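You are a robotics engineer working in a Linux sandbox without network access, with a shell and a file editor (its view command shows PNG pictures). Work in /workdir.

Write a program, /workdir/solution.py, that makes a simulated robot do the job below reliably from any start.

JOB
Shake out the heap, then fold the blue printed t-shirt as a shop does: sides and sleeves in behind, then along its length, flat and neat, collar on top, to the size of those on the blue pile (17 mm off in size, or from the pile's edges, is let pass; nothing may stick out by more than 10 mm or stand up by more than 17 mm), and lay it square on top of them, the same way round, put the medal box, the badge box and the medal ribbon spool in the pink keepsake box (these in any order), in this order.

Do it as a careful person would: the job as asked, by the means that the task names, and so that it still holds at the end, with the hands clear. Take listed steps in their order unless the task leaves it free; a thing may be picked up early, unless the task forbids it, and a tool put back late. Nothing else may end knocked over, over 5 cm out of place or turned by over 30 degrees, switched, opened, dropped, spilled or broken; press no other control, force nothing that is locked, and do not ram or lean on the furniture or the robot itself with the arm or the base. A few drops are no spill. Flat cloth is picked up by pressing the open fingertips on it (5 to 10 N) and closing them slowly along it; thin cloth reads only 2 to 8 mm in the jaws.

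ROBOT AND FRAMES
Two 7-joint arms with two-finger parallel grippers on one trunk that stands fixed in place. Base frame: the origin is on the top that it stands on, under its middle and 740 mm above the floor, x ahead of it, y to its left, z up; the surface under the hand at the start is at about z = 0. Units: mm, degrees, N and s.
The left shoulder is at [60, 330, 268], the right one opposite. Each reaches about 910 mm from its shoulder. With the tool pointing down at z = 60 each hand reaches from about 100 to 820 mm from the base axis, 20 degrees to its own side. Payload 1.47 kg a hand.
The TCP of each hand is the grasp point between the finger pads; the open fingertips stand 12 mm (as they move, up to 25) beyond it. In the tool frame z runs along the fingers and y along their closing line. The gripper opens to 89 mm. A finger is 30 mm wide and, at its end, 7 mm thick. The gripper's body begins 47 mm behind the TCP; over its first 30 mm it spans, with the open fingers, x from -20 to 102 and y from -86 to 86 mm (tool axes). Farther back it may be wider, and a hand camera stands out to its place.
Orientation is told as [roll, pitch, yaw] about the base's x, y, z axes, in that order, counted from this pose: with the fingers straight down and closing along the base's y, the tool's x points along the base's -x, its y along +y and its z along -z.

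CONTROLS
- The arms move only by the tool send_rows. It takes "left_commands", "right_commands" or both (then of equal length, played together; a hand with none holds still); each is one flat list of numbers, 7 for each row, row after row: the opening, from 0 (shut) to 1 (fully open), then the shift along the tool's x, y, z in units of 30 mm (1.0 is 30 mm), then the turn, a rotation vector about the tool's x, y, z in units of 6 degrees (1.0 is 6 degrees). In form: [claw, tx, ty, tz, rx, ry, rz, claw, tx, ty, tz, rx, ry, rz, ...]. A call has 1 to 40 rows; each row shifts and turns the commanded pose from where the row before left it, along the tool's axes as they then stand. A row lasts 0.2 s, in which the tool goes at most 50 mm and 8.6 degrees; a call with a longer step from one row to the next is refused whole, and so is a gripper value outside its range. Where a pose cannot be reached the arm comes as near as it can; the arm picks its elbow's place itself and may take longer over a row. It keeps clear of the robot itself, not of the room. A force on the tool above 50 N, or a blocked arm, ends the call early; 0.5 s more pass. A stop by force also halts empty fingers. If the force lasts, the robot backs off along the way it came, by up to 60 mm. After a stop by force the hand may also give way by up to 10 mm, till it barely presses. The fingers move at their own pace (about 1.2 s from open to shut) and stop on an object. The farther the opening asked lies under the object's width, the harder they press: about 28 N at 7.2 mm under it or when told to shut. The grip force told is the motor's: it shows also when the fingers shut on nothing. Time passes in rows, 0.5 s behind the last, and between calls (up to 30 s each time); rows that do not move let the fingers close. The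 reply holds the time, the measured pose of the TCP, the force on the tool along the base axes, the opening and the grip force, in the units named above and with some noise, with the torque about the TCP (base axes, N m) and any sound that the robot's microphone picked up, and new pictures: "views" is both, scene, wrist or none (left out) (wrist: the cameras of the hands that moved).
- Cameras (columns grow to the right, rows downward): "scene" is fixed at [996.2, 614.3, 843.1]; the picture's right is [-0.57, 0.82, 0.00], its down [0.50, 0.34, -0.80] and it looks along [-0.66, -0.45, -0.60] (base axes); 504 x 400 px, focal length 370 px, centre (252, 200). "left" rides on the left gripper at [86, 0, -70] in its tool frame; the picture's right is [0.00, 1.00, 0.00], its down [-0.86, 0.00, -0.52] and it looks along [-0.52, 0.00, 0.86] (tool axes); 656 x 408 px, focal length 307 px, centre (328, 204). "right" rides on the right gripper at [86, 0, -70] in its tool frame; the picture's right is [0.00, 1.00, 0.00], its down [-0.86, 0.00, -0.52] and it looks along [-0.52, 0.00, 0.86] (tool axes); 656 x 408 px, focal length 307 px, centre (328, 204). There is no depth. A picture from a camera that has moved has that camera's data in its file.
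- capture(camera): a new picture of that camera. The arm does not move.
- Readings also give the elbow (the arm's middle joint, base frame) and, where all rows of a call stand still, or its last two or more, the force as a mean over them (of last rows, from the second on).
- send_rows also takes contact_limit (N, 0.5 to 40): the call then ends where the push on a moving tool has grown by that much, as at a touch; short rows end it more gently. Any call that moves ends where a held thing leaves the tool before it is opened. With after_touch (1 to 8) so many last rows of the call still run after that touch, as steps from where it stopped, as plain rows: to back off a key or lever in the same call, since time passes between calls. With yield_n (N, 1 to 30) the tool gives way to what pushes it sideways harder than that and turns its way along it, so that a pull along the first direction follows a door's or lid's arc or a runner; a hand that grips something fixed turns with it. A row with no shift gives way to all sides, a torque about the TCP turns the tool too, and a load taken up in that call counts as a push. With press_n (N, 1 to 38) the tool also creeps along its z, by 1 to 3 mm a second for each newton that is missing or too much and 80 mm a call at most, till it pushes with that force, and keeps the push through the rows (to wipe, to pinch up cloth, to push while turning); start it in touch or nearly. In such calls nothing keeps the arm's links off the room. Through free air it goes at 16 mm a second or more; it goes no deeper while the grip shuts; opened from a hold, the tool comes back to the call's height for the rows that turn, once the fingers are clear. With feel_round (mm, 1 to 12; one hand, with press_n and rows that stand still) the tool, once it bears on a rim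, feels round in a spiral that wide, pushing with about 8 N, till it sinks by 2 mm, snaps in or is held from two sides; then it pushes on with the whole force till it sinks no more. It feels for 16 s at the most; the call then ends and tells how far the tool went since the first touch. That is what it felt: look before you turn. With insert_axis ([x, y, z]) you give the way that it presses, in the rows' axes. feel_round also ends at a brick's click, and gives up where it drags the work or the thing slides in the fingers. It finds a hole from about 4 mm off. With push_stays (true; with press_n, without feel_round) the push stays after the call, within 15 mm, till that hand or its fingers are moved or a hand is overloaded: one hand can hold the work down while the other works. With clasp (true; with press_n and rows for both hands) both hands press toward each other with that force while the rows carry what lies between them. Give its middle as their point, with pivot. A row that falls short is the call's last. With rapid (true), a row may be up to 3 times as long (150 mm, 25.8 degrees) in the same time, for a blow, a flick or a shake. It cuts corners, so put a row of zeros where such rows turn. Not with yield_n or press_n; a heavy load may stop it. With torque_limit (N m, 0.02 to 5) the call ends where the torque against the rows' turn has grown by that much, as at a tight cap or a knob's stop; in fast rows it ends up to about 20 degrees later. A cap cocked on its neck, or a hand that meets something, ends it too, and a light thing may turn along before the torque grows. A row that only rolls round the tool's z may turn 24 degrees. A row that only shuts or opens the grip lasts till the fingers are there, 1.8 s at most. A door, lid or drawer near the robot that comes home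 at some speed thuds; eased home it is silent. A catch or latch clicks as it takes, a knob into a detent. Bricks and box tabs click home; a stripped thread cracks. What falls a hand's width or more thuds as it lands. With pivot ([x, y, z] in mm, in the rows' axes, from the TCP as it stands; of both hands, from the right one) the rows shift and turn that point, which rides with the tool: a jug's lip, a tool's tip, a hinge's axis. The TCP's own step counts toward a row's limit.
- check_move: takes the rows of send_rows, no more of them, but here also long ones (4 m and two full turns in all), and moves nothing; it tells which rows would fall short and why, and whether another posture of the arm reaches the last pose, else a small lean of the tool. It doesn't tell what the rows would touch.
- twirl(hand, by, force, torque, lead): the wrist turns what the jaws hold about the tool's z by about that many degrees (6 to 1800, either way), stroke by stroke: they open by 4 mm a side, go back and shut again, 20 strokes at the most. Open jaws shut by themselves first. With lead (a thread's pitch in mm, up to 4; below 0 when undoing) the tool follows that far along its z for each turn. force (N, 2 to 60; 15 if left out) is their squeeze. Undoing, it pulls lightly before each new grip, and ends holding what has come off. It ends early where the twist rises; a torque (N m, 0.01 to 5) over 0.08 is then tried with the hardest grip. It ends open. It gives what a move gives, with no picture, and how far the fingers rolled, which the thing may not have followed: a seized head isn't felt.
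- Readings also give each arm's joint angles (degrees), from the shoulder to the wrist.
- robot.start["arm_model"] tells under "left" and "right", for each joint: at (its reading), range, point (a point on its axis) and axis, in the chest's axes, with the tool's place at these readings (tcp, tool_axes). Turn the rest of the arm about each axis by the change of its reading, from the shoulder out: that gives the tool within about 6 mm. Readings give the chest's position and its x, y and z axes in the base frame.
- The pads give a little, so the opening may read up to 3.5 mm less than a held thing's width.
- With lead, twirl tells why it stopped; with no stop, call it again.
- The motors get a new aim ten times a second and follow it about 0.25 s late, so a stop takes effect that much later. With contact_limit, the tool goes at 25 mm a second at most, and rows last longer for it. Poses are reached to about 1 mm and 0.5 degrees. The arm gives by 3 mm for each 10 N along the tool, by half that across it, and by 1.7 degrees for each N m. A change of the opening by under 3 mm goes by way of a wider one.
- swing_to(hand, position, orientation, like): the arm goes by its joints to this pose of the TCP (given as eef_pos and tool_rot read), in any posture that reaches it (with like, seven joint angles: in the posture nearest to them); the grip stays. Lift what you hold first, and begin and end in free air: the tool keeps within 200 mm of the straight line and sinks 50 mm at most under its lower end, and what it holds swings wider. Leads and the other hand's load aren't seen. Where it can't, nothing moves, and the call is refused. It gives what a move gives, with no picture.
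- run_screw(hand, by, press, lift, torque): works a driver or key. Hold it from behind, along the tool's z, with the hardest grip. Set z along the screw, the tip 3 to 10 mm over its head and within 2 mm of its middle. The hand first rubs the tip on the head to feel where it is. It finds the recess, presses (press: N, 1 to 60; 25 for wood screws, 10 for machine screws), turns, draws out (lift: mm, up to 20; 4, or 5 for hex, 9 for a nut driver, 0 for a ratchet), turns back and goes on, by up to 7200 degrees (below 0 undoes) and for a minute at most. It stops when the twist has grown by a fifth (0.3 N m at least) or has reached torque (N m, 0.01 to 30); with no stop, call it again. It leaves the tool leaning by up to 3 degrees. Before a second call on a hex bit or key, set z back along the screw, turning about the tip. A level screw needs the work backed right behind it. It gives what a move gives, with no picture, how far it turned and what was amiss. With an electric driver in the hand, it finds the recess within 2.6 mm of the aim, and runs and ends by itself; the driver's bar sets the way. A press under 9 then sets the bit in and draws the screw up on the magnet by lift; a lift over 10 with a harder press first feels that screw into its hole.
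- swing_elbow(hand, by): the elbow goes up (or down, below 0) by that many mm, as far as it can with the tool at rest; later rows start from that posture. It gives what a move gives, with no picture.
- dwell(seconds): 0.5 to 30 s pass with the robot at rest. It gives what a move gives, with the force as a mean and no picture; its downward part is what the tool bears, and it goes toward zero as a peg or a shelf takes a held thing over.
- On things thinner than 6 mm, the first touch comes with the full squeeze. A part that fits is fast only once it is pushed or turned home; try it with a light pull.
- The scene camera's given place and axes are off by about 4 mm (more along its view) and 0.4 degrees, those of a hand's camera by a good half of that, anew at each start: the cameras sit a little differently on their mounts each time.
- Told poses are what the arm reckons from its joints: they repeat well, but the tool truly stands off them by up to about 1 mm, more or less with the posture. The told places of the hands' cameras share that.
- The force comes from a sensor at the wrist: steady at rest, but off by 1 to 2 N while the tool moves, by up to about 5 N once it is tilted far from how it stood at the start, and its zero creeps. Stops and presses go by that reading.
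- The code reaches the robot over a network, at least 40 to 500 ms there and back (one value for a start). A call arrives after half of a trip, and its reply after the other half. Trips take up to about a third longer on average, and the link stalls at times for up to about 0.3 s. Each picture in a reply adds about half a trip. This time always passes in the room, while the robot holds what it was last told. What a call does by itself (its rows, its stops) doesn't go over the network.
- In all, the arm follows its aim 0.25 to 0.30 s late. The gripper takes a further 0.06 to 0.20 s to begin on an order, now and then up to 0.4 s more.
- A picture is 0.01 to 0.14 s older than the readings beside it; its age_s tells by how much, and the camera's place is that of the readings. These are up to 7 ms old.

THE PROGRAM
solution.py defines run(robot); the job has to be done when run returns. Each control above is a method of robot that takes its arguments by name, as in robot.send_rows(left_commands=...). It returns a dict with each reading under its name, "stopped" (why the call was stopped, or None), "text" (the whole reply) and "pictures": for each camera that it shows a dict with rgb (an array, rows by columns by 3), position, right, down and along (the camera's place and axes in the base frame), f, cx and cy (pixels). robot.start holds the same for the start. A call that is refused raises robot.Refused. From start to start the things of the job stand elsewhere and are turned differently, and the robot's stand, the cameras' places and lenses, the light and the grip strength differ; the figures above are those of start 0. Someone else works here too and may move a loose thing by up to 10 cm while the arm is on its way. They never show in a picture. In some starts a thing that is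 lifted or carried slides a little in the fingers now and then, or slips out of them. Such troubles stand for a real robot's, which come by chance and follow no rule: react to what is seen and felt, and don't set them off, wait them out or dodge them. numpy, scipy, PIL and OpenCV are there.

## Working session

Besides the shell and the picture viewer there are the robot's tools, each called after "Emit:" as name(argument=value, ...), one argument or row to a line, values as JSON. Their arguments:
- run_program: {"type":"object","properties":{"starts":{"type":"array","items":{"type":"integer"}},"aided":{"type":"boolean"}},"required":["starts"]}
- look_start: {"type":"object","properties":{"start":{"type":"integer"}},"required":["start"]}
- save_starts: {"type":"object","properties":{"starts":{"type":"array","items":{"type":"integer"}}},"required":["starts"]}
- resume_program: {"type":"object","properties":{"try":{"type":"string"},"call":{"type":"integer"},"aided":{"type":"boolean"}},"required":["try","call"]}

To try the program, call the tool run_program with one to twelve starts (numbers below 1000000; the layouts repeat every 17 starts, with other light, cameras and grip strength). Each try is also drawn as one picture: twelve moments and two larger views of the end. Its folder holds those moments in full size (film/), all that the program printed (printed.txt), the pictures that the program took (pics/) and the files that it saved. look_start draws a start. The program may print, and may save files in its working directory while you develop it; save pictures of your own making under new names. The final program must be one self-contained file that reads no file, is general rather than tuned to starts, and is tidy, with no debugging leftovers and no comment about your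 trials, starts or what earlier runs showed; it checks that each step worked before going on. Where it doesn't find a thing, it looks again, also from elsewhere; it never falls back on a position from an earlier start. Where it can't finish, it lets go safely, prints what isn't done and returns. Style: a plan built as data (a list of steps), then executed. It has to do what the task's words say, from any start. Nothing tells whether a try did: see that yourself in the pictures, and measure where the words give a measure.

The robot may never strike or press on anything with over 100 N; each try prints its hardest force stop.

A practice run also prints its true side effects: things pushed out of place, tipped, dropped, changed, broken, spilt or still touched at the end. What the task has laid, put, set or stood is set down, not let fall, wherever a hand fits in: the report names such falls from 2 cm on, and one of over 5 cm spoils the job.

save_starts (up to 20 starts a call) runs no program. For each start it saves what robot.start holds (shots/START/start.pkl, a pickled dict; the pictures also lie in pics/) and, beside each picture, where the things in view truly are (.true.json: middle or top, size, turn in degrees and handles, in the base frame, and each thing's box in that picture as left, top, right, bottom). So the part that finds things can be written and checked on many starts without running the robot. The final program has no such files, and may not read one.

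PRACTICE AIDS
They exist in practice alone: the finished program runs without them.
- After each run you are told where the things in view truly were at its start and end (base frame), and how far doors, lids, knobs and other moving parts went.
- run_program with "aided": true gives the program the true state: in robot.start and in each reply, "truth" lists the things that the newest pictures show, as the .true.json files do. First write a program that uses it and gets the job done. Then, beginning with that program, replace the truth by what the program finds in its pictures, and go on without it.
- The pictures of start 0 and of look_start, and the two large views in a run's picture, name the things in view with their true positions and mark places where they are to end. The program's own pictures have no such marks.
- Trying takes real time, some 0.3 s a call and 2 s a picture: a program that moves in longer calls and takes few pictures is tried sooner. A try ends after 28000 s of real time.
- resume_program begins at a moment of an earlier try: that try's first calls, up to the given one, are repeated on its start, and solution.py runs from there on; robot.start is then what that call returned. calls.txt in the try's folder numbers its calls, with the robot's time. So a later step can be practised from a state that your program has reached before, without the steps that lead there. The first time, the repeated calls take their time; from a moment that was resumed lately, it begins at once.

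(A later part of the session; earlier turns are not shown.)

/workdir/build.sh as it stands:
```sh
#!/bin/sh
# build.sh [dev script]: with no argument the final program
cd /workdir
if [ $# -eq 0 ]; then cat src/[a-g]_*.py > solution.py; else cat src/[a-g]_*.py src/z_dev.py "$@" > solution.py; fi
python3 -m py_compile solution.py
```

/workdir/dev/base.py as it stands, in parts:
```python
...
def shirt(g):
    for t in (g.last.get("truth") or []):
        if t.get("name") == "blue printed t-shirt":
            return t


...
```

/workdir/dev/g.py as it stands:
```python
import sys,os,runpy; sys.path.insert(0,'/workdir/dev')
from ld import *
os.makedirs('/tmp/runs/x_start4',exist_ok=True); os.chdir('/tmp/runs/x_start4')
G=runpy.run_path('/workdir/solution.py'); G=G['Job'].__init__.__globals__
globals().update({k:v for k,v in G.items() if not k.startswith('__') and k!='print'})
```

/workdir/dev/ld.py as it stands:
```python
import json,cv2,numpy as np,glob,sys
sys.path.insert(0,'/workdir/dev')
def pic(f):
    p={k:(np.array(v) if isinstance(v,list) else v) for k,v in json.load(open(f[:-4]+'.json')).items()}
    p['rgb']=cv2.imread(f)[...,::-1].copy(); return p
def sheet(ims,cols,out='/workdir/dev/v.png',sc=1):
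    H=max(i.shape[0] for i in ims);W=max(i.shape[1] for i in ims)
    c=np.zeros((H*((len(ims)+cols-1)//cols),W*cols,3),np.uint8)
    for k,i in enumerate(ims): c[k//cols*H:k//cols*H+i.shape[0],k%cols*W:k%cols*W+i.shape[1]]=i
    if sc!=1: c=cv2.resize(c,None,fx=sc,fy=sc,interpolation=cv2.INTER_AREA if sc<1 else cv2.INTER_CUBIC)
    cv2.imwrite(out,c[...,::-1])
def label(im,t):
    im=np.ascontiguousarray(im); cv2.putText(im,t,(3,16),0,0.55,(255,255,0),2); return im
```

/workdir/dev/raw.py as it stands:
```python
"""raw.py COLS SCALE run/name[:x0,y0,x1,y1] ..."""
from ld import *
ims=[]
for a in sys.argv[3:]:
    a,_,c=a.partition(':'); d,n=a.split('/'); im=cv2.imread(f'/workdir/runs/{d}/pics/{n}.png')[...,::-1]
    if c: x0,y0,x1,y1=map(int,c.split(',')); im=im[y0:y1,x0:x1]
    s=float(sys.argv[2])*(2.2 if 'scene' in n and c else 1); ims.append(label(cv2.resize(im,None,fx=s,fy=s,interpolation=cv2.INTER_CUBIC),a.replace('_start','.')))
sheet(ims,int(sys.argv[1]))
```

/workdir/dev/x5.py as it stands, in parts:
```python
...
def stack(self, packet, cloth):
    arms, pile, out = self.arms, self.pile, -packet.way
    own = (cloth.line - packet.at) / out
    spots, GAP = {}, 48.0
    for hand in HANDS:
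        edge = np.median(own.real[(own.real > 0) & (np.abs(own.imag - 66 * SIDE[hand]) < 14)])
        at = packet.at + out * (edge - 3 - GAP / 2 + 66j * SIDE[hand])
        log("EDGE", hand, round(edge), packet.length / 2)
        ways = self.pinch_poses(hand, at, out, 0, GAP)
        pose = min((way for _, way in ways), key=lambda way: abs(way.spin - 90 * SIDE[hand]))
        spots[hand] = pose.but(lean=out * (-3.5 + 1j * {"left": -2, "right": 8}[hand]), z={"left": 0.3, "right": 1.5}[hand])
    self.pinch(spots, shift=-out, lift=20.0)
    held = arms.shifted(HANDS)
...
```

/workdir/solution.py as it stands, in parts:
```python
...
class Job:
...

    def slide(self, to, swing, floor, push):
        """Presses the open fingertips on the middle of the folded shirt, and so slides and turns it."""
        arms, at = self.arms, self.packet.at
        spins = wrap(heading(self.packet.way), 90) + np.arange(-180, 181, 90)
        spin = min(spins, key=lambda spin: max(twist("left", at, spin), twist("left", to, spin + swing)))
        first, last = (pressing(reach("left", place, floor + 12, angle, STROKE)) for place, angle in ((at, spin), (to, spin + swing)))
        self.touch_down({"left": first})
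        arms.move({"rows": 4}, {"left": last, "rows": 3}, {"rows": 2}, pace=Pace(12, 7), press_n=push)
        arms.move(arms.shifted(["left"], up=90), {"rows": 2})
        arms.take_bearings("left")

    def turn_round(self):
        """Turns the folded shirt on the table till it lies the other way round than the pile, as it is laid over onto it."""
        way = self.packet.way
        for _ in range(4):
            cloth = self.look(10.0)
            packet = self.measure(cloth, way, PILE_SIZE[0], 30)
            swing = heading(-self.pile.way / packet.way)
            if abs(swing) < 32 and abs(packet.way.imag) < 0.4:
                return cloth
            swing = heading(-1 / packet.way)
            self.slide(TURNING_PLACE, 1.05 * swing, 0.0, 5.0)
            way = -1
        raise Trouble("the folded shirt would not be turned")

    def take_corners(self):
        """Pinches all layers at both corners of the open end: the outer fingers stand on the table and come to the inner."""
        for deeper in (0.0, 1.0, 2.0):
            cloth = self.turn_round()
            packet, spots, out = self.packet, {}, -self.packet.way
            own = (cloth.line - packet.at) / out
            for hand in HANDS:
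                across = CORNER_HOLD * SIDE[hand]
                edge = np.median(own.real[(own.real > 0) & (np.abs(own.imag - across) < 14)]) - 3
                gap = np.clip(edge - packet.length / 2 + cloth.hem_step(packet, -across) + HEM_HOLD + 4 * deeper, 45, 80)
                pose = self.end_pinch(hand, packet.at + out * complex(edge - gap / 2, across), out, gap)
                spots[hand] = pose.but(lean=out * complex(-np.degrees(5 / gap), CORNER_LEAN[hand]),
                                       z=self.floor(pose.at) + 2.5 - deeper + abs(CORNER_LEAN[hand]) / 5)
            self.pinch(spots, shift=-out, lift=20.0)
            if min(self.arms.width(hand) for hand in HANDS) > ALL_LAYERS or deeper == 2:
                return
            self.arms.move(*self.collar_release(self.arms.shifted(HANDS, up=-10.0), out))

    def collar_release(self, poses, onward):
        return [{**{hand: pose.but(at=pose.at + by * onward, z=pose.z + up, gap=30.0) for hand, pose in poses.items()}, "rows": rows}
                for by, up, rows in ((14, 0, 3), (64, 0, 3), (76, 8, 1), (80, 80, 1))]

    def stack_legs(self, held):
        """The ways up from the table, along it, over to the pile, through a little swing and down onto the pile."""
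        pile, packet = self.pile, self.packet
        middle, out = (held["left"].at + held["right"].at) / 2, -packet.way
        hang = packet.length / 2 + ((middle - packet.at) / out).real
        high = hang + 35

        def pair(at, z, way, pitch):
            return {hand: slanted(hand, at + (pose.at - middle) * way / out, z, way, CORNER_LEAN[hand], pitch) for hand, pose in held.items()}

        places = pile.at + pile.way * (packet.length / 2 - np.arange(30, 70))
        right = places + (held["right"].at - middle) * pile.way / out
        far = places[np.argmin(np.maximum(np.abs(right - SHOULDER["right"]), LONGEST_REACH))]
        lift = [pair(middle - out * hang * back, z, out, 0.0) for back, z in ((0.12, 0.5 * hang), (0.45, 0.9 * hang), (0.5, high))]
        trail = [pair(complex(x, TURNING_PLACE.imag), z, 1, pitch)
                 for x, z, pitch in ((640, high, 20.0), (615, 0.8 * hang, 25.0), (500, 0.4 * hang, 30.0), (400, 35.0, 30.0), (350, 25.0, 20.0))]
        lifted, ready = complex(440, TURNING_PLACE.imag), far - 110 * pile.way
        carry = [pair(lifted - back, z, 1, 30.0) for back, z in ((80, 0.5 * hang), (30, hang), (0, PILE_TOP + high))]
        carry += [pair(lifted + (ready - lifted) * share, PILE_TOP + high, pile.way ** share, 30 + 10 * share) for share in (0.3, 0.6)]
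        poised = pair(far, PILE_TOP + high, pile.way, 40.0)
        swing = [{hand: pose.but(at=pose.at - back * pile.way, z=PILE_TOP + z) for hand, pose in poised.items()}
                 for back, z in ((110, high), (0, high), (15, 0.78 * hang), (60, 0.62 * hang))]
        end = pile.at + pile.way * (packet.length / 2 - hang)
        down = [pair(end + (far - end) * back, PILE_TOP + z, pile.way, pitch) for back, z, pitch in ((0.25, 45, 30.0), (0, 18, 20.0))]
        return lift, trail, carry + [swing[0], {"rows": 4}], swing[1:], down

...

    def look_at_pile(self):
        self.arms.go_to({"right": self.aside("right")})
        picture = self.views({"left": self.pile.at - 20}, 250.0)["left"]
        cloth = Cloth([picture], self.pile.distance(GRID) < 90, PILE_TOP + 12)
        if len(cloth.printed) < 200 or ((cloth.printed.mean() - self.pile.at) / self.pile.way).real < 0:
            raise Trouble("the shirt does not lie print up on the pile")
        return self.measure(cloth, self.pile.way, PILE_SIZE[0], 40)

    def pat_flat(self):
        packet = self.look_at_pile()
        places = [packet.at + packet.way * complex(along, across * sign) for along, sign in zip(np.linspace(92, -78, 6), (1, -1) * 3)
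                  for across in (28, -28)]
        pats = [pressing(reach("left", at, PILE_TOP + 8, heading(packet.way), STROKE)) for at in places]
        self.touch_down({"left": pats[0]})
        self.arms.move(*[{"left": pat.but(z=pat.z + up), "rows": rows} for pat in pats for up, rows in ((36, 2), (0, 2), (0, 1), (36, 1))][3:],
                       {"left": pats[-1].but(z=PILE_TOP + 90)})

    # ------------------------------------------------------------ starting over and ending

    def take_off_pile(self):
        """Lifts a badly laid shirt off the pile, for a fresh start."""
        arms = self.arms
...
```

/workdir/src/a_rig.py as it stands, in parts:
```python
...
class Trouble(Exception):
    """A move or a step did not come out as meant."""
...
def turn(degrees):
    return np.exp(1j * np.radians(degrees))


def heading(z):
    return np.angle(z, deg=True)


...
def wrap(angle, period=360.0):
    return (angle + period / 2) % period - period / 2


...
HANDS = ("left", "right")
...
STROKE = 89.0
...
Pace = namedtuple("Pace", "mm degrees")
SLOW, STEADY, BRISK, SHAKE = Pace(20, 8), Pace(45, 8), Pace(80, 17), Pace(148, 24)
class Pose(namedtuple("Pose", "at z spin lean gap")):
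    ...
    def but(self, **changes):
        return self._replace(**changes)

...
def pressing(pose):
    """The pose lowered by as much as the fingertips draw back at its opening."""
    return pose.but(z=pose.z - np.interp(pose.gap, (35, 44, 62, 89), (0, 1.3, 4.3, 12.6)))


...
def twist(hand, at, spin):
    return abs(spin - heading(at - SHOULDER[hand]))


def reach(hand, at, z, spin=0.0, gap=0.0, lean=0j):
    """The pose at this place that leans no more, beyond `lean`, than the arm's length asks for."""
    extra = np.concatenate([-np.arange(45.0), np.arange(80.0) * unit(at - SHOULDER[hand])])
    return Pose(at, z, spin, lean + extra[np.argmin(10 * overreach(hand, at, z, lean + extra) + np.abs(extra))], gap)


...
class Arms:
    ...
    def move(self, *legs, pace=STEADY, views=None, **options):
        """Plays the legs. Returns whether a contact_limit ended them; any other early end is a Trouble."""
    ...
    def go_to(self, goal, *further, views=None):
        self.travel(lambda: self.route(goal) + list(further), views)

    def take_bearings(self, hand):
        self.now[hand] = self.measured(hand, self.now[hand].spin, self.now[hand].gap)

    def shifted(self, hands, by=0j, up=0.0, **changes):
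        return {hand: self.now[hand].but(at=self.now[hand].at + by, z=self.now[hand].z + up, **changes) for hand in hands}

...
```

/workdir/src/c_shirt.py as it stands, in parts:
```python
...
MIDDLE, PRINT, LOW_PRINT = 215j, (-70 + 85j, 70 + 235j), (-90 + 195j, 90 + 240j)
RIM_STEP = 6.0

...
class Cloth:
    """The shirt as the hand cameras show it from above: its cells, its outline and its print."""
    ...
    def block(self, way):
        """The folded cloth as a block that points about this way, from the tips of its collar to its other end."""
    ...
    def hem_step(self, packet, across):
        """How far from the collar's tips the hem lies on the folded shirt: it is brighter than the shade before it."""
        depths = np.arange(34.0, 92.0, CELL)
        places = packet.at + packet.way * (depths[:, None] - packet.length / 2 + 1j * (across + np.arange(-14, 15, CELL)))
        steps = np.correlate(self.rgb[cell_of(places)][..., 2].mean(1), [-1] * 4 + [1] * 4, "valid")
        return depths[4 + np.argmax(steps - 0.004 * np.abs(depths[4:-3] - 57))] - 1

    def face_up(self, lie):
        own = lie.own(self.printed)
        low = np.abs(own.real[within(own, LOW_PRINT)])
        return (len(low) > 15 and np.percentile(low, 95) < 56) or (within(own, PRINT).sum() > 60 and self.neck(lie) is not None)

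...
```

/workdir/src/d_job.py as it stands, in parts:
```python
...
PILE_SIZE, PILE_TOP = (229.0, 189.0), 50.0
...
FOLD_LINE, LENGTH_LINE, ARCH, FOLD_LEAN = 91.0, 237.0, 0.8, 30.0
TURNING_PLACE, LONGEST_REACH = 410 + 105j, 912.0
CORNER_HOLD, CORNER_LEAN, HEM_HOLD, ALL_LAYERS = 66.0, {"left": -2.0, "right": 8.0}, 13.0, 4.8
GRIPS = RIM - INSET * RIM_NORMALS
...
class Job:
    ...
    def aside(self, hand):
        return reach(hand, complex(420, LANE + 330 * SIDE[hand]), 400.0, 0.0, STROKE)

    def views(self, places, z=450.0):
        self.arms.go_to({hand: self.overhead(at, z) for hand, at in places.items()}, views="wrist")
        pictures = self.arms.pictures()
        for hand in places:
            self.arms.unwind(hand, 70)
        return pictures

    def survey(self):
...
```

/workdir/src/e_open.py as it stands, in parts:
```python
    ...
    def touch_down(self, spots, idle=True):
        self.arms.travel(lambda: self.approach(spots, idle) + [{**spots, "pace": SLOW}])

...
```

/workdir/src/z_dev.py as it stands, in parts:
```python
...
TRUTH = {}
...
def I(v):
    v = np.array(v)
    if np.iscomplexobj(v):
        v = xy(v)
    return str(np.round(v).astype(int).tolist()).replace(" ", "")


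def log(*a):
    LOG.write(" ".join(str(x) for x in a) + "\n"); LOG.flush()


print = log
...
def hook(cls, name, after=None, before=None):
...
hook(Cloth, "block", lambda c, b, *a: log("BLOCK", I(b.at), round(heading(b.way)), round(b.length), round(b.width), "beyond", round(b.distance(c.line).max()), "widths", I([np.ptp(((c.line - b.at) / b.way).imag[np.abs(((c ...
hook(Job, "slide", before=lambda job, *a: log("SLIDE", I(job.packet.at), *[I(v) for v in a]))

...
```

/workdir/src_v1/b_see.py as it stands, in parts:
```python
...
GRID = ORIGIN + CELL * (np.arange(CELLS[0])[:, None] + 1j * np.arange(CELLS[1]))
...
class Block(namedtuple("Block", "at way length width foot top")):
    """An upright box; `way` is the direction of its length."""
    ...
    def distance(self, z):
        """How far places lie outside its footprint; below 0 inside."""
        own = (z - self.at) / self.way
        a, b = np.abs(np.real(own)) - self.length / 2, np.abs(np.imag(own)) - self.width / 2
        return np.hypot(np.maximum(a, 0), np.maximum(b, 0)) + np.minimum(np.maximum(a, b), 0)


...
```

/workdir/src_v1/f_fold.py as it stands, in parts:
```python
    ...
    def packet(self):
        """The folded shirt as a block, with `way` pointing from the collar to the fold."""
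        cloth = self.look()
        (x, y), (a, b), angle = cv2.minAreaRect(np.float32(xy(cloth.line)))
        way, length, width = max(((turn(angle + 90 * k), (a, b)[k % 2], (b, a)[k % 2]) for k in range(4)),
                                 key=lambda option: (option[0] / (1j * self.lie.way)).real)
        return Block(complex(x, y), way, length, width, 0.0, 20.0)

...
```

View /workdir/dev/v.png

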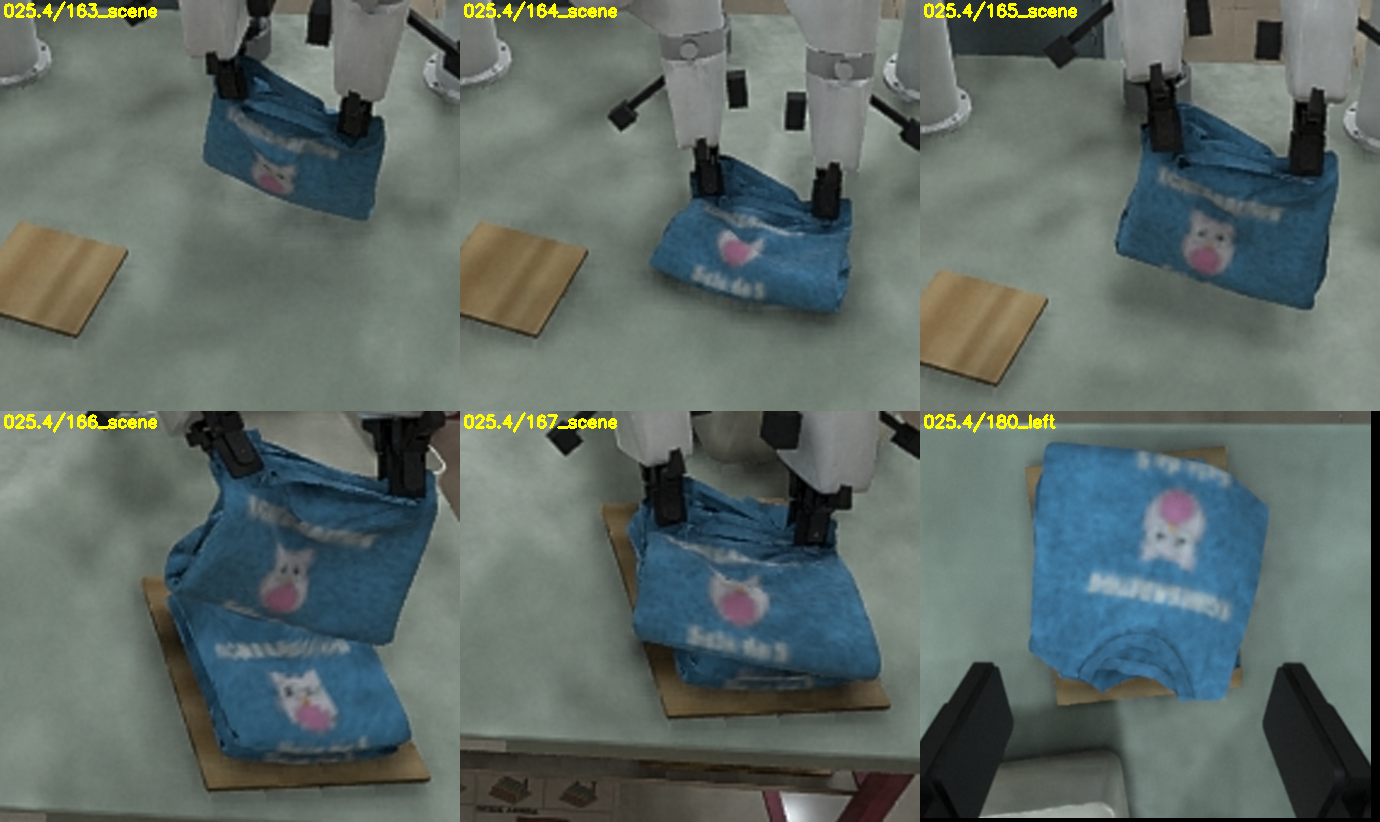

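```bash
cd /workdir
python3 - <<'E'
p='/workdir/src/f_fold.py'; s=open(p).read()
s=s.replace('''            own = (cloth.line - packet.at) / out
            for hand in HANDS:''','''            own = (cloth.line - packet.at) / out
            depth = min(80.0, max(cloth.hem_step(packet, CORNER_HOLD * side) for side in (1, -1)) + HEM_HOLD + 4 * deeper)
            for hand in HANDS:''')
s=s.replace("gap = np.clip(edge - packet.length / 2 + cloth.hem_step(packet, -across) + HEM_HOLD + 4 * deeper, 45, 80)","gap = np.clip(edge - packet.length / 2 + depth, 40, 84)")
s=s.replace("places = pile.at + pile.way * (packet.length / 2 - np.arange(30, 70))","places = pile.at + pile.way * np.arange(100, 45, -1)")
s=s.replace("end = pile.at + pile.way * (packet.length / 2 - hang)","end = pile.at + pile.way * (FOLD_LANDS - hang)")
old=s[s.index("    def slide("):s.index("    def turn_round")]
new='''    def slide(self, first, last, push):
        """Presses the open fingertips of the left hand on the cloth, and slides and turns it from one pose to the other."""
        arms = self.arms
        self.touch_down({"left": pressing(first)})
        arms.move({"rows": 4}, {"left": pressing(last), "rows": 3}, {"rows": 2}, pace=Pace(12, 7), press_n=push)
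        arms.move(arms.shifted(["left"], up=90), {"rows": 2})
        arms.take_bearings("left")

'''
s=s.replace(old,new)
s=s.replace('''            swing = heading(-1 / packet.way)
            self.slide(TURNING_PLACE, 1.05 * swing, 0.0, 5.0)
''','''            swing = 1.05 * heading(-1 / packet.way)
            spin = min(wrap(heading(packet.way), 90) + np.arange(-180, 181, 90),
                       key=lambda spin: max(twist("left", packet.at, spin), twist("left", TURNING_PLACE, spin + swing)))
            self.slide(reach("left", packet.at, 12.0, spin, STROKE), reach("left", TURNING_PLACE, 12.0, spin + swing, STROKE), 5.0)
''')
old=s[s.index("    def look_at_pile"):s.index("    def pat_flat")]
new='''    def look_at_pile(self):
        """The shirt on the pile, and the middle of its lettering from the pile's. Views from two corners hide the pile under it."""
        pile = self.pile
        self.arms.go_to({"right": self.aside("right")})
        pictures = [self.views({"left": pile.at - 50 + pile.way * corner}, 230.0)["left"] for corner in (75 - 90j, -65 + 90j)]
        cloth = Cloth(pictures, pile.distance(GRID) < 90, PILE_TOP + 12)
        self.packet = cloth.block(pile.way)
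        return cloth, cloth.lettering(self.packet)

    def draw_taut(self):
        """Draws the shirt's front, which lies slack, till the collar lies over the collars below."""
        pile = self.pile
        for _ in range(3):
            cloth, letters = self.look_at_pile()
            off = (letters - pile.at) / pile.way - (LETTERING - PILE_SIZE[0] / 2)
            if off.real < 5:
                return
            first = reach("left", letters - 42 * pile.way, PILE_TOP + 14, heading(pile.way), STROKE)
            self.slide(first, first.but(at=first.at - pile.way * complex(off.real, np.clip(off.imag, -8, 8))), 4.0)

'''
s=s.replace(old,new)
s=s.replace("        packet = self.look_at_pile()\n        places = [packet.at + packet.way * complex","        packet = self.pile\n        places = [packet.at + packet.way * complex")
open(p,'w').write(s)
p='/workdir/src/c_shirt.py'; s=open(p).read()
s=s.replace('''    def face_up(self, lie):''','''    def lettering(self, packet):
        """The middle of the broad line of letters on the chest of the folded shirt."""
        own = (self.printed - packet.at) / packet.way
        own = own[np.abs(own.real) < 75]
        wide = own[np.abs(own.imag - np.median(own.imag)) > 34] if len(own) else own
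        if len(wide) < 20:
            raise Trouble("the shirt does not lie print up")
        line = own[np.abs(own.real - np.median(wide.real)) < 16]
        return packet.at + packet.way * complex(wide.real[np.abs(wide.real - np.median(wide.real)) < 20].mean(),
                                                np.percentile(line.imag, (2, 98)).mean())

    def face_up(self, lie):''')
s=s.replace("RIM_STEP = 6.0","LETTERING, RIM_STEP = 108.0, 6.0")
open(p,'w').write(s)
p='/workdir/src/d_job.py'; s=open(p).read()
s=s.replace('TURNING_PLACE, LONGEST_REACH = 410 + 105j, 912.0','TURNING_PLACE, LONGEST_REACH, FOLD_LANDS = 410 + 105j, 912.0, 129.0')
s=s.replace('8.0}, 13.0, 4.8','8.0}, 10.0, 4.8')
open(p,'w').write(s)
p='/workdir/src/z_dev.py'; s=open(p).read()
s=s.replace('''hook(Job, "slide", before=lambda job, *a: log("SLIDE", I(job.packet.at), *[I(v) for v in a]))''','''hook(Job, "slide", before=lambda job, a, b, f: log("SLIDE", I(a.at), I(b.at), round(b.spin - a.spin)))
hook(Cloth, "hem_step", lambda c, r, *a: log("HEM", r))


def _onpile(job, r):
    p, b = job.pile, job.packet; c = (b.at - p.at) / p.way; t = TRUTH.get("blue printed t-shirt")
    log("ONPILE call", SPY.n, "ends", I([c.real - b.length / 2, c.real + b.length / 2]), "sides", I([c.imag - b.width / 2, c.imag + b.width / 2]), "turn", round(heading(b.way / p.way)), "letters", I((r[1] - p.at) / p.way),
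        *(["TRUE neck", I((complex(*t["neck"][:2]) - p.at) / p.way), "own", I([(complex(*q[:2]) - p.at) / p.way for q in t["own_corners"]]), "top", t["top_z"]] if t else []))


hook(Job, "look_at_pile", _onpile)''')
open(p,'w').write(s)
E
cat > dev/e11.py <<'E'
@guarded
def run(robot):
    job = Job(robot); arms = job.arms; job.survey(); job.packet = Block(400 + 100j, -1 + 0j, 230, 184, 0, 25)
    job.take_corners()
    lift, trail, carry, swing, down = job.stack_legs(arms.shifted(HANDS))
    arms.move(*lift, *trail, *carry, pace=Pace(30, 8))
    arms.move(*[{**leg, "pace": SHAKE} for leg in swing], views="scene")
    arms.move(*down, pace=SLOW, views="scene")
    arms.move(*job.collar_release(down[-1], -job.pile.way))
    job.draw_taut(); job.pat_flat(); job.look_at_pile()
E
./build.sh dev/e11.py;  python3 dev/mock.py 4 8 runs/014_start4/pics/119 runs/024_start107/pics/133 runs/014_start4/pics/119 runs/014_start4/pics/119 2>&1 | tail -3; grep -v "^  #" /tmp/runs/mock_start4/log.txt | cut -c1-230  | tail -22
cd dev; cat > t12.py <<'E'
from g import *
for a,at,w in (('024_start103/142,143',539+415j,-7),('024_start105/124,125',510+455j,-1),('024_start107/142,143',522+478j,4),('024_start108/133,134',524+404j,-10),('024_start112/148,149',496+401j,-6),('024_start115/148,149',515+444j,-9),('024_start116/134,135',527+484j,-9),('025_start4/177,178',537+419j,7)):
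    d,ns=a.split('/'); ps=[pic(f'/workdir/runs/{d}/pics/{n}_left.png') for n in ns.split(',')]; p=Block(at,turn(w),229,189,0,0)
    c=Cloth(ps,p.distance(GRID)<90,62.); b=c.block(p.way); print(a,I((c.lettering(b)-at)/p.way),I((b.at-at)/p.way),I([b.length,b.width]))
E
python3 t12.py
```

```text
ok, robot time 76.8
Wed Dec 23 21:35:30 2026
LOOK 1 call 2 area 39916 own [[555,110,2],[482,93,1],[429,202,1],[531,32,1]] neck [383,126,2] top 113.0 open 0.2
BLOCK [412,104] 175 233 180 beyond 3 widths [175,181,181,183]
HEM 55.0
HEM 73.0
PINCH take_corners l [487,164] z3 spin 85 lean 5 r [476,32] z4 spin -95 lean 9
BLOCK [537,418] 8 208 170 beyond 3 widths [173,173,170,164]
ONPILE call 12 ends [-105,104] sides [-86,84] turn 1 letters [2,-4] TRUE neck [-189,-271] own [[-20,-308],[-95,-316],[-134,-202],[-53,-383]] top 113.0
SLIDE [498,410] [489,413] 0
BLOCK [537,418] 8 208 170 beyond 3 widths [173,173,170,164]
ONPILE call 18 ends [-105,104] sides [-86,84] turn 1 letters [2,-4] TRUE neck [-189,-271] own [[-20,-308],[-95,-316],[-134,-202],[-53,-383]] top 113.0
SLIDE [498,410] [489,413] 0
BLOCK [537,418] 8 208 170 beyond 3 widths [173,173,170,164]
ONPILE call 24 ends [-105,104] sides [-86,84] turn 1 letters [2,-4] TRUE neck [-189,-271] own [[-20,-308],[-95,-316],[-134,-202],[-53,-383]] top 113.0
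SLIDE [498,410] [489,413] 0
BLOCK [537,418] 8 208 170 beyond 3 widths [173,173,170,164]
ONPILE call 33 ends [-105,104] sides [-86,84] turn 1 letters [2,-4] TRUE neck [-189,-271] own [[-20,-308],[-95,-316],[-134,-202],[-53,-383]] top 113.0
END t 76.8 wall 1
024_start103/142,143 [16,-8] [7,-2] [211,174]
024_start105/124,125 [4,10] [2,4] [201,180]
024_start107/142,143 [4,-3] [11,-2] [211,180]
024_start108/133,134 [-10,-7] [1,4] [200,190]
024_start112/148,149 [6,-5] [1,-6] [200,178]
024_start115/148,149 [-8,-8] [-1,-2] [206,178]
024_start116/134,135 [-11,-7] [6,-2] [211,173]
025_start4/177,178 [-15,-20] [-4,-6] [209,201]
```

Emit:
resume_program(
  try="017_start4",
  call=119,
  aided=true,
)

```text
start 4: the program ran to its end; ended at 419 s after 20 calls; force stops 0; side effects: none; picture: runs/026_start4/film.png
truly, at the start (base frame, mm): blue printed t-shirt middle [475.0, 102.0, 33.0], its own corners (two of the hem, then the upper outer ends) [[555.0, 110.0, 2.0], [482.0, 93.0, 1.0], [429.0, 202.0, 1.0], [531.0, 32.0, 1.0]], the middle of its top edge [383.0, 126.0, 2.0], 20% lying open; medal box middle [486.0, -226.0, 19.0], turned 164.0 degrees; keepsake box top [536.0, -364.0, 4.0], turned 90.0 degrees; badge box middle [417.0, -206.0, 20.0], turned 164.0 degrees; medal ribbon spool middle [473.0, -141.0, 21.0], turned 164.0 degrees; folded blue t-shirt middle [537.0, 420.0, 39.0], turned 97.0 degrees; folded blue t-shirt middle [535.0, 417.0, 18.0], turned 95.0 degrees; shirt board middle [534.0, 418.0, 4.0], turned 96.0 degrees; keepsake board middle [461.0, -183.0, 4.0], turned 164.0 degrees; pink keepsake box middle [536.0, -364.0, 23.0], turned 90.0 degrees
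truly, at the end (base frame, mm): blue printed t-shirt middle [536.0, 419.0, 60.0], its own corners (two of the hem, then the upper outer ends) [[464.0, 340.0, 57.0], [425.0, 462.0, 63.0], [507.0, 392.0, 55.0], [537.0, 441.0, 59.0]], the middle of its top edge [432.0, 398.0, 53.0], 29% lying open; medal box middle [312.0, -413.0, 11.0], turned 88.0 degrees; keepsake box top [536.0, -364.0, 4.0], turned 90.0 degrees; badge box middle [393.0, -410.0, 12.0], turned 90.0 degrees; medal ribbon spool middle [350.0, -361.0, 13.0], turned 170.0 degrees; folded blue t-shirt middle [537.0, 420.0, 39.0], turned 97.0 degrees; folded blue t-shirt middle [535.0, 417.0, 18.0], turned 95.0 degrees; shirt board middle [534.0, 418.0, 4.0], turned 96.0 degrees; shirt tub middle [190.0, 528.0, 45.0], turned 98.0 degrees; keepsake board middle [461.0, -183.0, 4.0], turned 164.0 degrees; pink keepsake box middle [536.0, -364.0, 23.0], turned 90.0 degrees
```

```bash
cd /workdir; sed -E 's/ j\[[^]]*\]//g' runs/026_start4/log.txt | cut -c1-220; ls runs/026_start4/pics | grep png | tr '\n' ' '
```

```text
Wed Dec 23 21:37:18 2026
  #1 survey:721 t345 w8 |l [461,399,452] F[0,0,0] g88.8 |r [459,-230,451] F[0,0,0] g88.8 
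  #2 unwind:299 t350 w16 |l [460,400,452] F[0,0,0] g88.8 |r [459,-230,451] F[0,0,0] g88.8 
  #3 look:758 t353 w21 |l [400,230,472] F[0,0,0] g88.8 |r [399,-72,473] F[0,0,0] g88.8 
LOOK 1 call 3 area 43476 own [[474,4,19],[509,125,15],[435,52,16],[412,95,14]] neck [512,61,2] top 43.0 open 0.29
BLOCK [413,77] 170 227 201 beyond 13 widths [193,198,203,215]
HEM 81.0
HEM 51.0
PINCH take_corners l [493,129] z3 spin 80 lean 4 r [467,0] z4 spin -100 lean 9
  #4 pinch:925 t358 w40 |l [496,129,23] F[-1,0,7] g71.6 |r [468,-3,26] F[-1,-1,7] g66.8 
  #5 pinch:927 t361 w92 |l [460,136,48] F[-1,-1,0] g9.2 |r [435,4,49] F[0,1,0] g10.0 
  #6 run:1613 t373 w228 |l [427,171,253] F[0,-1,0] g9.2 |r [427,35,253] F[0,1,0] g9.6 
  #7 run:1613 t378 w292 |l [502,481,250] F[0,0,0] g9.2 |r [512,339,238] F[0,1,-1] g9.2 
  #8 run:1614 t380 w314 |l [552,487,160] F[0,0,0] g9.2 |r [565,344,149] F[0,0,0] g9.2 
  #9 run:1615 t382 w350 |l [503,481,91] F[1,0,2] g9.2 |r [510,348,88] F[0,1,1] g9.2 
  #10 run:1616 t385 w379 |l [422,471,171] F[-1,0,0] g30.0 |r [430,336,168] F[0,0,0] g29.6 
  #11 look_at_pile:1381 t388 w392 |r [420,-251,423] F[0,0,0] g88.8 
  #12 look_at_pile:1382 t390 w396 |l [561,338,252] F[-1,1,0] g88.8 
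  #13 unwind:299 t395 w401 |l [562,338,253] F[-1,0,0] g88.8 |r [420,-251,423] F[0,0,0] g88.8 
  #14 look_at_pile:1382 t396 w403 |l [400,500,253] F[0,1,0] g88.8 
BLOCK [530,420] 2 225 192 beyond 22 widths [178,190,206,189]
ONPILE call 14 ends [-119,107] sides [-94,98] turn -6 letters [-23,-9] TRUE neck [-103,-10] own [[-82,-66],[-105,57],[-33,-22],[4,22]] top 88.0
  #15 pat_flat:1403 t399 w412 |l [625,458,72] F[0,0,1] g88.8 |r [420,-251,423] F[0,0,0] g88.8 
  #16 pat_flat:1404 t408 w480 |l [523,445,89] F[0,0,0] g88.8 
  #17 pat_flat:1404 t415 w531 |l [455,436,166] F[0,0,0] g88.8 
  #18 look_at_pile:1381 t416 w532 |r [420,-251,423] F[0,0,0] g88.8 
  #19 look_at_pile:1382 t417 w535 |l [562,338,254] F[0,0,0] g88.8 
  #20 look_at_pile:1382 t419 w538 |l [400,500,254] F[-1,1,0] g88.8 
BLOCK [528,420] 14 219 197 beyond 20 widths [182,193,209,219]
ONPILE call 20 ends [-118,101] sides [-96,100] turn 7 letters [-27,-12] TRUE neck [-106,-8] own [[-82,-69],[-105,57],[-33,-23],[3,22]] top 81.0
END t 418.7 wall 538
157_left.png 157_right.png 158_left.png 158_right.png 160_left.png 160_right.png 166_scene.png 167_scene.png 170_left.png 172_left.png 178_left.png 179_left.png 
```

```bash
cd /workdir/dev; python3 raw.py 3 1.1 026_start4/166_scene:290,210,480,380 026_start4/167_scene:290,220,480,390 026_start4/160_left:200,30,610,400 026_start4/170_left:50,30,460,400  026_start4/178_left:50,30,460,400 026_start4/179_left:200,0,610,370
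```

```text
(no output)
```

View /workdir/dev/v.png

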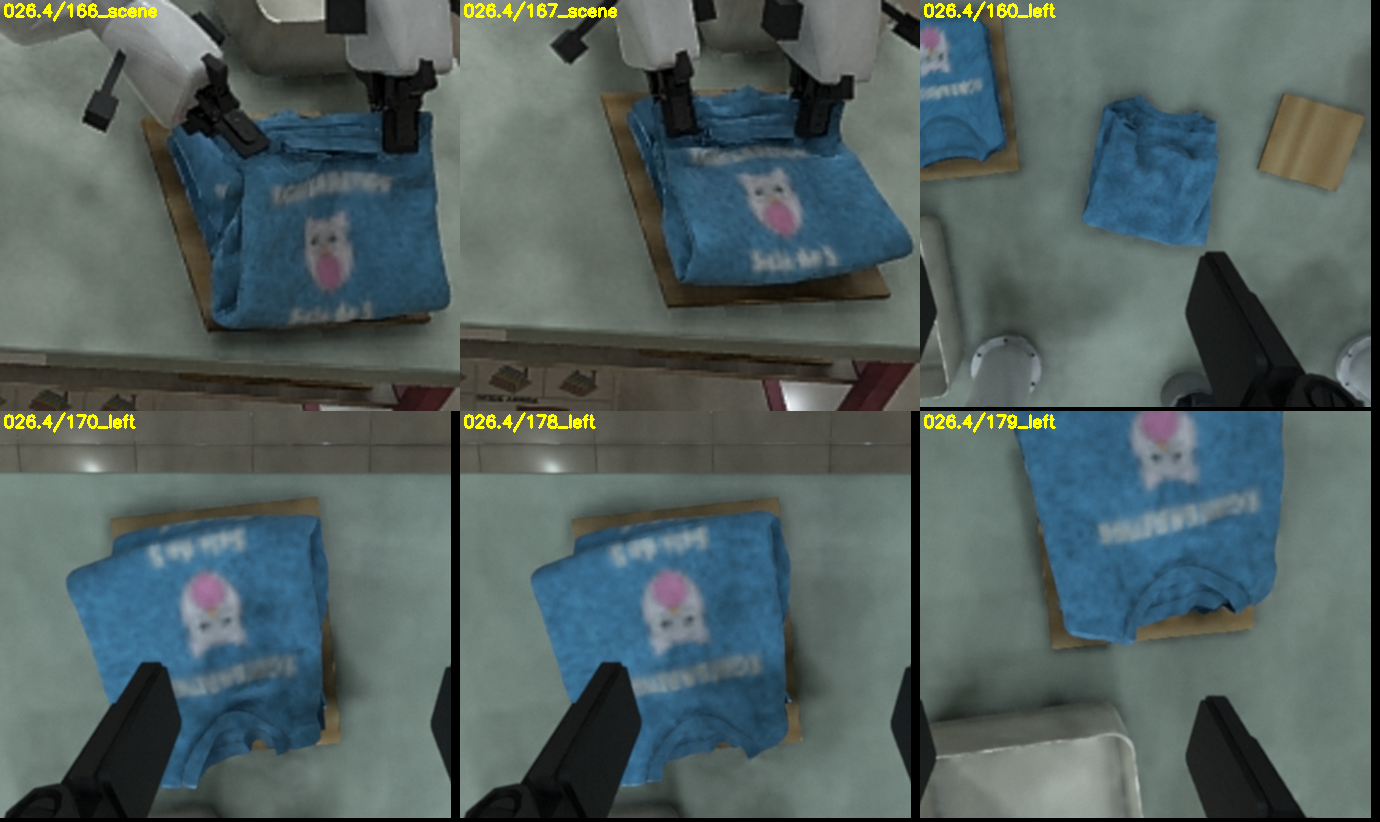

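```bash
cd /workdir
cat dev/tops.py; grep -v "^  #" runs/024_start102/log.txt | grep -E "^(LOOK|PINCH|open|could)" | cut -c1-150 | head -30; python3 dev/tops.py 5 0.85 024_start102:15
```

```text
import sys,glob; sys.path.insert(0,'/workdir/dev')
from ld import *
cols=int(sys.argv[1]); sc=float(sys.argv[2]); ims=[]
for a in sys.argv[3:]:
    d,_,sel=a.partition(':'); d=d if d.startswith('/') else '/workdir/runs/'+d
    F=sorted(glob.glob(d+'/top*.png'))
    if sel: F=eval('F[%s]'%sel.replace('..',':')) if '..' in sel else [f for f in F if str(int(f[-6:-4])) in sel.split(',')]
    ims+=[cv2.imread(f)[...,::-1] for f in F]
    if not sel or '..' in sel: ims+=[ims[0]*0]*(-len(ims)%cols)
sheet(ims,cols,sc=sc)
LOOK 1 call 26 area 22732 own [[480,64,1],[461,114,2],[485,209,1],[546,68,1]] neck [469,148,41] top 117.0 open 0.19
PINCH hang_by_tip l [458,190] z2 spin -36 lean 0 own [35,268]
LOOK 2 call 31 area 32380 own [[560,61,14],[456,116,33],[224,98,41],[492,12,1]] neck [333,45,2] top 77.0 open 0.29
PINCH hang_by_tip r [533,57] z2 spin -27 lean 0
LOOK 3 call 42 area 52196 own [[237,-116,23],[425,45,2],[253,273,7],[336,-142,6]] neck [329,112,5] top 67.0 open 0.4
PINCH hang_from l [285,154] z2 spin 121 lean 0 own [-54,20] r [401,43] z2 spin -44 lean 0 own [-191,104]
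LOOK 4 call 52 area 63512 own [[360,-22,2],[600,4,2],[538,232,1],[355,110,1]] neck [561,161,2] top 50.0 open 0.5
PINCH hang_from l [595,9] z2 spin 2 lean 0 own [-108,405] r [353,0] z2 spin 2 lean 0 own [134,415]
LOOK 5 call 62 area 126612 own [[603,-25,2],[614,254,5],[304,269,1],[272,-56,12]] neck [206,137,3] top 30.0 open 0.87
PINCH hang_from l [255,250] z7 spin -89 lean 22 own [-121,52] r [258,12] z2 spin -89 lean 0 own [117,61]
LOOK 6 call 70 area 112332 own [[261,-61,12],[250,237,5],[505,287,14],[526,-83,10]] neck [551,107,12] top 41.0 open 0.78
PINCH hang_from l [256,219] z6 spin 89 lean 14 own [120,409] r [250,-37] z2 spin 89 lean 0 own [-135,414]
LOOK 7 call 78 area 132832 own [[233,-51,11],[218,243,5],[506,281,1],[553,-93,1]] neck [643,125,2] top 35.0 open 0.91
PINCH draw_aside l [245,-29] z2 spin 3 lean 0 own [-133,408] r [541,-75] z2 spin 3 lean 0 own [-194,115]
LOOK 8 call 83 area 135792 own [[230,-87,2],[211,214,7],[496,276,2],[552,-126,1]] neck [637,92,2] top 33.0 open 0.93
PINCH draw_aside l [241,-63] z2 spin 2 lean 0 own [-129,408] r [546,-110] z2 spin 2 lean 0 own [-189,105]
LOOK 9 call 88 area 134752 own [[226,-83,1],[208,197,9],[493,273,8],[554,-136,1]] neck [636,79,2] top 33.0 open 0.92
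PINCH draw_aside l [244,-70] z2 spin 5 lean 0 own [-114,408] r [531,-118] z2 spin 5 lean 0 own [-186,125]
LOOK 10 call 93 area 132844 own [[227,-92,2],[206,179,9],[498,269,10],[552,-140,1]] neck [635,63,2] top 30.0 open 0.92
PINCH draw_aside l [242,-86] z2 spin 5 lean 0 own [-112,408] r [528,-118] z2 spin 5 lean 0 own [-167,125]
LOOK 11 call 98 area 131188 own [[227,-94,2],[200,163,10],[492,262,10],[553,-146,1]] neck [632,59,2] top 29.0 open 0.9
PINCH hang_from l [213,142] z4 spin -86 lean 6 own [132,413] r [229,-84] z2 spin -86 lean 0 own [-94,420]
LOOK 12 call 106 area 123688 own [[228,-48,2],[217,230,12],[529,262,1],[563,-49,1]] neck [630,115,2] top 40.0 open 0.85
PINCH draw_aside l [247,-36] z2 spin 9 lean 0 own [-107,408] r [577,-52] z2 spin 9 lean 0 own [-177,85]
LOOK 13 call 111 area 130152 own [[239,-118,2],[224,170,18],[529,263,4],[573,-110,8]] neck [638,59,2] top 33.0 open 0.9
PINCH draw_aside l [244,-105] z2 spin 0 lean 0 own [-138,408] r [538,-116] z2 spin 0 lean 0 own [-152,115]
LOOK 14 call 116 area 130920 own [[241,-137,2],[225,151,19],[531,255,7],[578,-119,6]] neck [640,41,2] top 31.0 open 0.9
PINCH draw_aside r [244,-121] z2 spin 0 lean 0 own [-135,408] l [537,-115] z2 spin 0 lean 0 own [-130,115]
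LOOK 15 call 121 area 129160 own [[243,-145,2],[228,136,20],[535,247,9],[583,-120,15]] neck [640,25,2] top 30.0 open 0.89
PINCH draw_aside r [244,-131] z2 spin 0 lean 0 own [-134,408] l [537,-117] z2 spin 0 lean 0 own [-120,115]
```

View /workdir/dev/v.png

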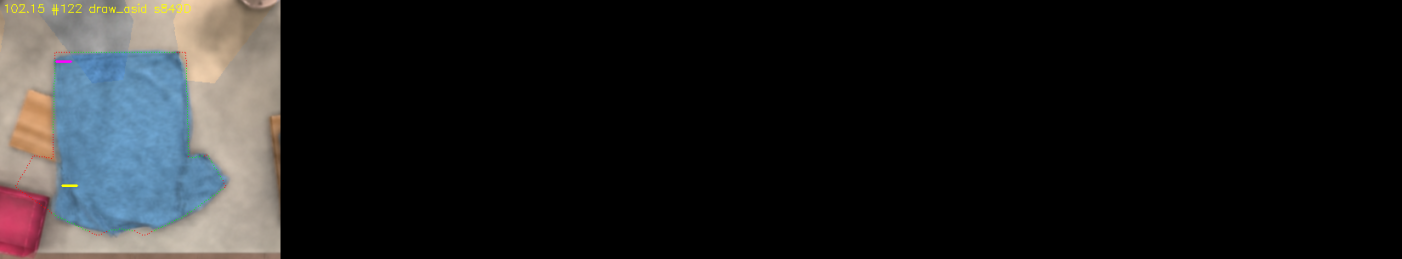

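```bash
cd /workdir; python3 dev/tops.py 5 0.85 024_start102:7,8,9,10,12 024_start110:5,6,7,8,9 024_start111:6,7,8,9,10 024_start118:6,7,8,9,10; for s in 110 118; do grep -v "^  #" runs/024_start$s/log.txt | grep -E "^(LOOK|LIE|PINCH|open|could)" | sed -E 's/ top [0-9.]+//; s/z[0-9]+ spin [-0-9]+ lean [0-9]+//g' | cut -c1-170 | awk '/^LOOK 5 /,/^LOOK 11 /' | sed -E 's/LIE \[\(([0-9]+, -?[0-9]+)\)[^]]*\]/LIE \1/'; done
```

```text
LOOK 5 call 48 area 87792 own [[486,-100,10],[373,-52,29],[232,228,17],[580,10,5]] neck [398,191,2] open 0.59
LIE 392, 156 [396,200] down beyond 59 neck [[50,-1],[-53,-2]] hem 297 ext [[189,171],[156,243],[97,195],[0,0],[0,0]]
PINCH hang_from l [261,188]  own [119,65] r [488,101]  own [-124,54]
LOOK 6 call 58 area 126348 own [[232,-28,3],[279,276,9],[628,268,7],[529,-134,7]] neck [633,86,2] open 0.85
LIE 636, 80 [671,57] down beyond 0 neck [[75,37],[-27,33]] hem 431 ext [[107,138],[211,219],[157,148],[157,153],[154,156]]
PINCH draw_aside l [246,-13]  own [-139,408] r [516,-116]  own [-196,125]
LOOK 7 call 63 area 129912 own [[210,-138,2],[246,165,6],[603,166,9],[513,-235,6]] neck [614,-18,2] open 0.87
LIE 783, 83 [647,-33] down beyond 0 neck [[64,29],[-38,28]] hem 430 ext [[125,156],[196,225],[158,156],[158,159],[151,157]]
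PINCH draw_aside l [225,-121]  own [-139,408] r [453,-178]  own [-168,175]
LOOK 8 call 71 area 128688 own [[199,-217,2],[227,87,6],[580,98,8],[498,-286,5]] neck [603,-82,2] open 0.86
LIE 727, 85 [633,-93] down beyond 0 neck [[62,27],[-42,25]] hem 432 ext [[126,156],[192,209],[158,159],[159,160],[153,156]]
PINCH draw_aside l [216,-200]  own [-136,408] r [456,-252]  own [-171,165]
LOOK 9 call 76 area 128816 own [[196,-231,2],[224,72,6],[578,85,8],[487,-285,6]] neck [602,-96,2] open 0.86
LIE 722, 86 [631,-106] down beyond 0 neck [[62,24],[-41,23]] hem 432 ext [[131,156],[191,205],[158,159],[159,159],[153,156]]
opening the shirt out: the shirt's side cannot be pinched
LOOK 10 call 78 area 128532 own [[196,-231,2],[224,72,6],[578,85,8],[487,-285,6]] neck [602,-96,2] open 0.86
LIE 738, 86 [630,-107] down beyond 0 neck [[61,25],[-42,23]] hem 432 ext [[128,156],[192,204],[158,158],[159,159],[153,156]]
opening the shirt out: the shirt's side cannot be pinched
LOOK 11 call 80 area 128552 own [[196,-231,2],[224,72,6],[578,85,8],[487,-285,6]] neck [602,-96,2] open 0.86
LOOK 5 call 56 area 106196 own [[184,14,4],[275,192,9],[512,156,3],[426,-104,1]] neck [610,38,2] open 0.7
LIE 347, 77 [634,63] down beyond 24 neck [[21,-9],[-78,0]] hem 389 ext [[105,136],[129,201],[110,159],[91,158],[57,156]]
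PINCH hang_from l [599,148]  own [75,52] r [544,-38]  own [-119,66]
LOOK 6 call 64 area 120712 own [[229,-52,16],[266,218,31],[507,162,1],[512,-103,1]] neck [614,72,2] open 0.79
LIE 552, 84 [663,52] down beyond 0 neck [[52,13],[-71,32]] hem 432 ext [[122,134],[161,187],[157,142],[154,150],[152,155]]
PINCH draw_aside r [245,-46]  own [-134,408] l [524,-100]  own [-163,125]
LOOK 7 call 69 area 131460 own [[213,-210,19],[221,64,17],[475,41,1],[509,-261,1]] neck [621,-65,3] open 0.87
LIE 927, 91 [636,-63] down beyond 0 neck [[49,-1],[-44,18]] hem 427 ext [[121,170],[163,222],[159,161],[157,158],[155,156]]
PINCH draw_aside l [230,-205]  own [-133,408] r [554,-245]  own [-180,85]
LOOK 8 call 74 area 133036 own [[207,-254,15],[221,28,17],[476,4,1],[517,-296,1]] neck [624,-104,3] open 0.87
LIE 979, 89 [637,-109] down beyond 0 neck [[57,0],[-42,14]] hem 428 ext [[126,177],[165,211],[161,159],[159,157],[154,158]]
PINCH draw_aside l [228,-245]  own [-138,408] r [551,-281]  own [-172,85]
LOOK 9 call 79 area 133712 own [[204,-271,13],[219,10,17],[474,-13,1],[516,-306,1]] neck [625,-119,2] open 0.87
LIE 963, 90 [635,-125] down beyond 0 neck [[56,-2],[-39,10]] hem 430 ext [[126,178],[164,207],[160,158],[159,157],[156,156]]
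PINCH draw_aside l [227,-268]  own [-142,408] r [550,-279]  own [-154,85]
LOOK 10 call 84 area 132668 own [[204,-296,11],[208,-12,17],[464,-27,1],[518,-302,1]] neck [622,-125,2] open 0.87
LIE 913, 92 [630,-130] down beyond 0 neck [[57,-3],[-29,5]] hem 432 ext [[124,172],[162,197],[160,159],[158,157],[156,159]]
LOOK 11 call 85 area 132620 own [[204,-296,11],[208,-12,17],[464,-27,1],[518,-302,1]] neck [622,-125,2] open 0.87
```

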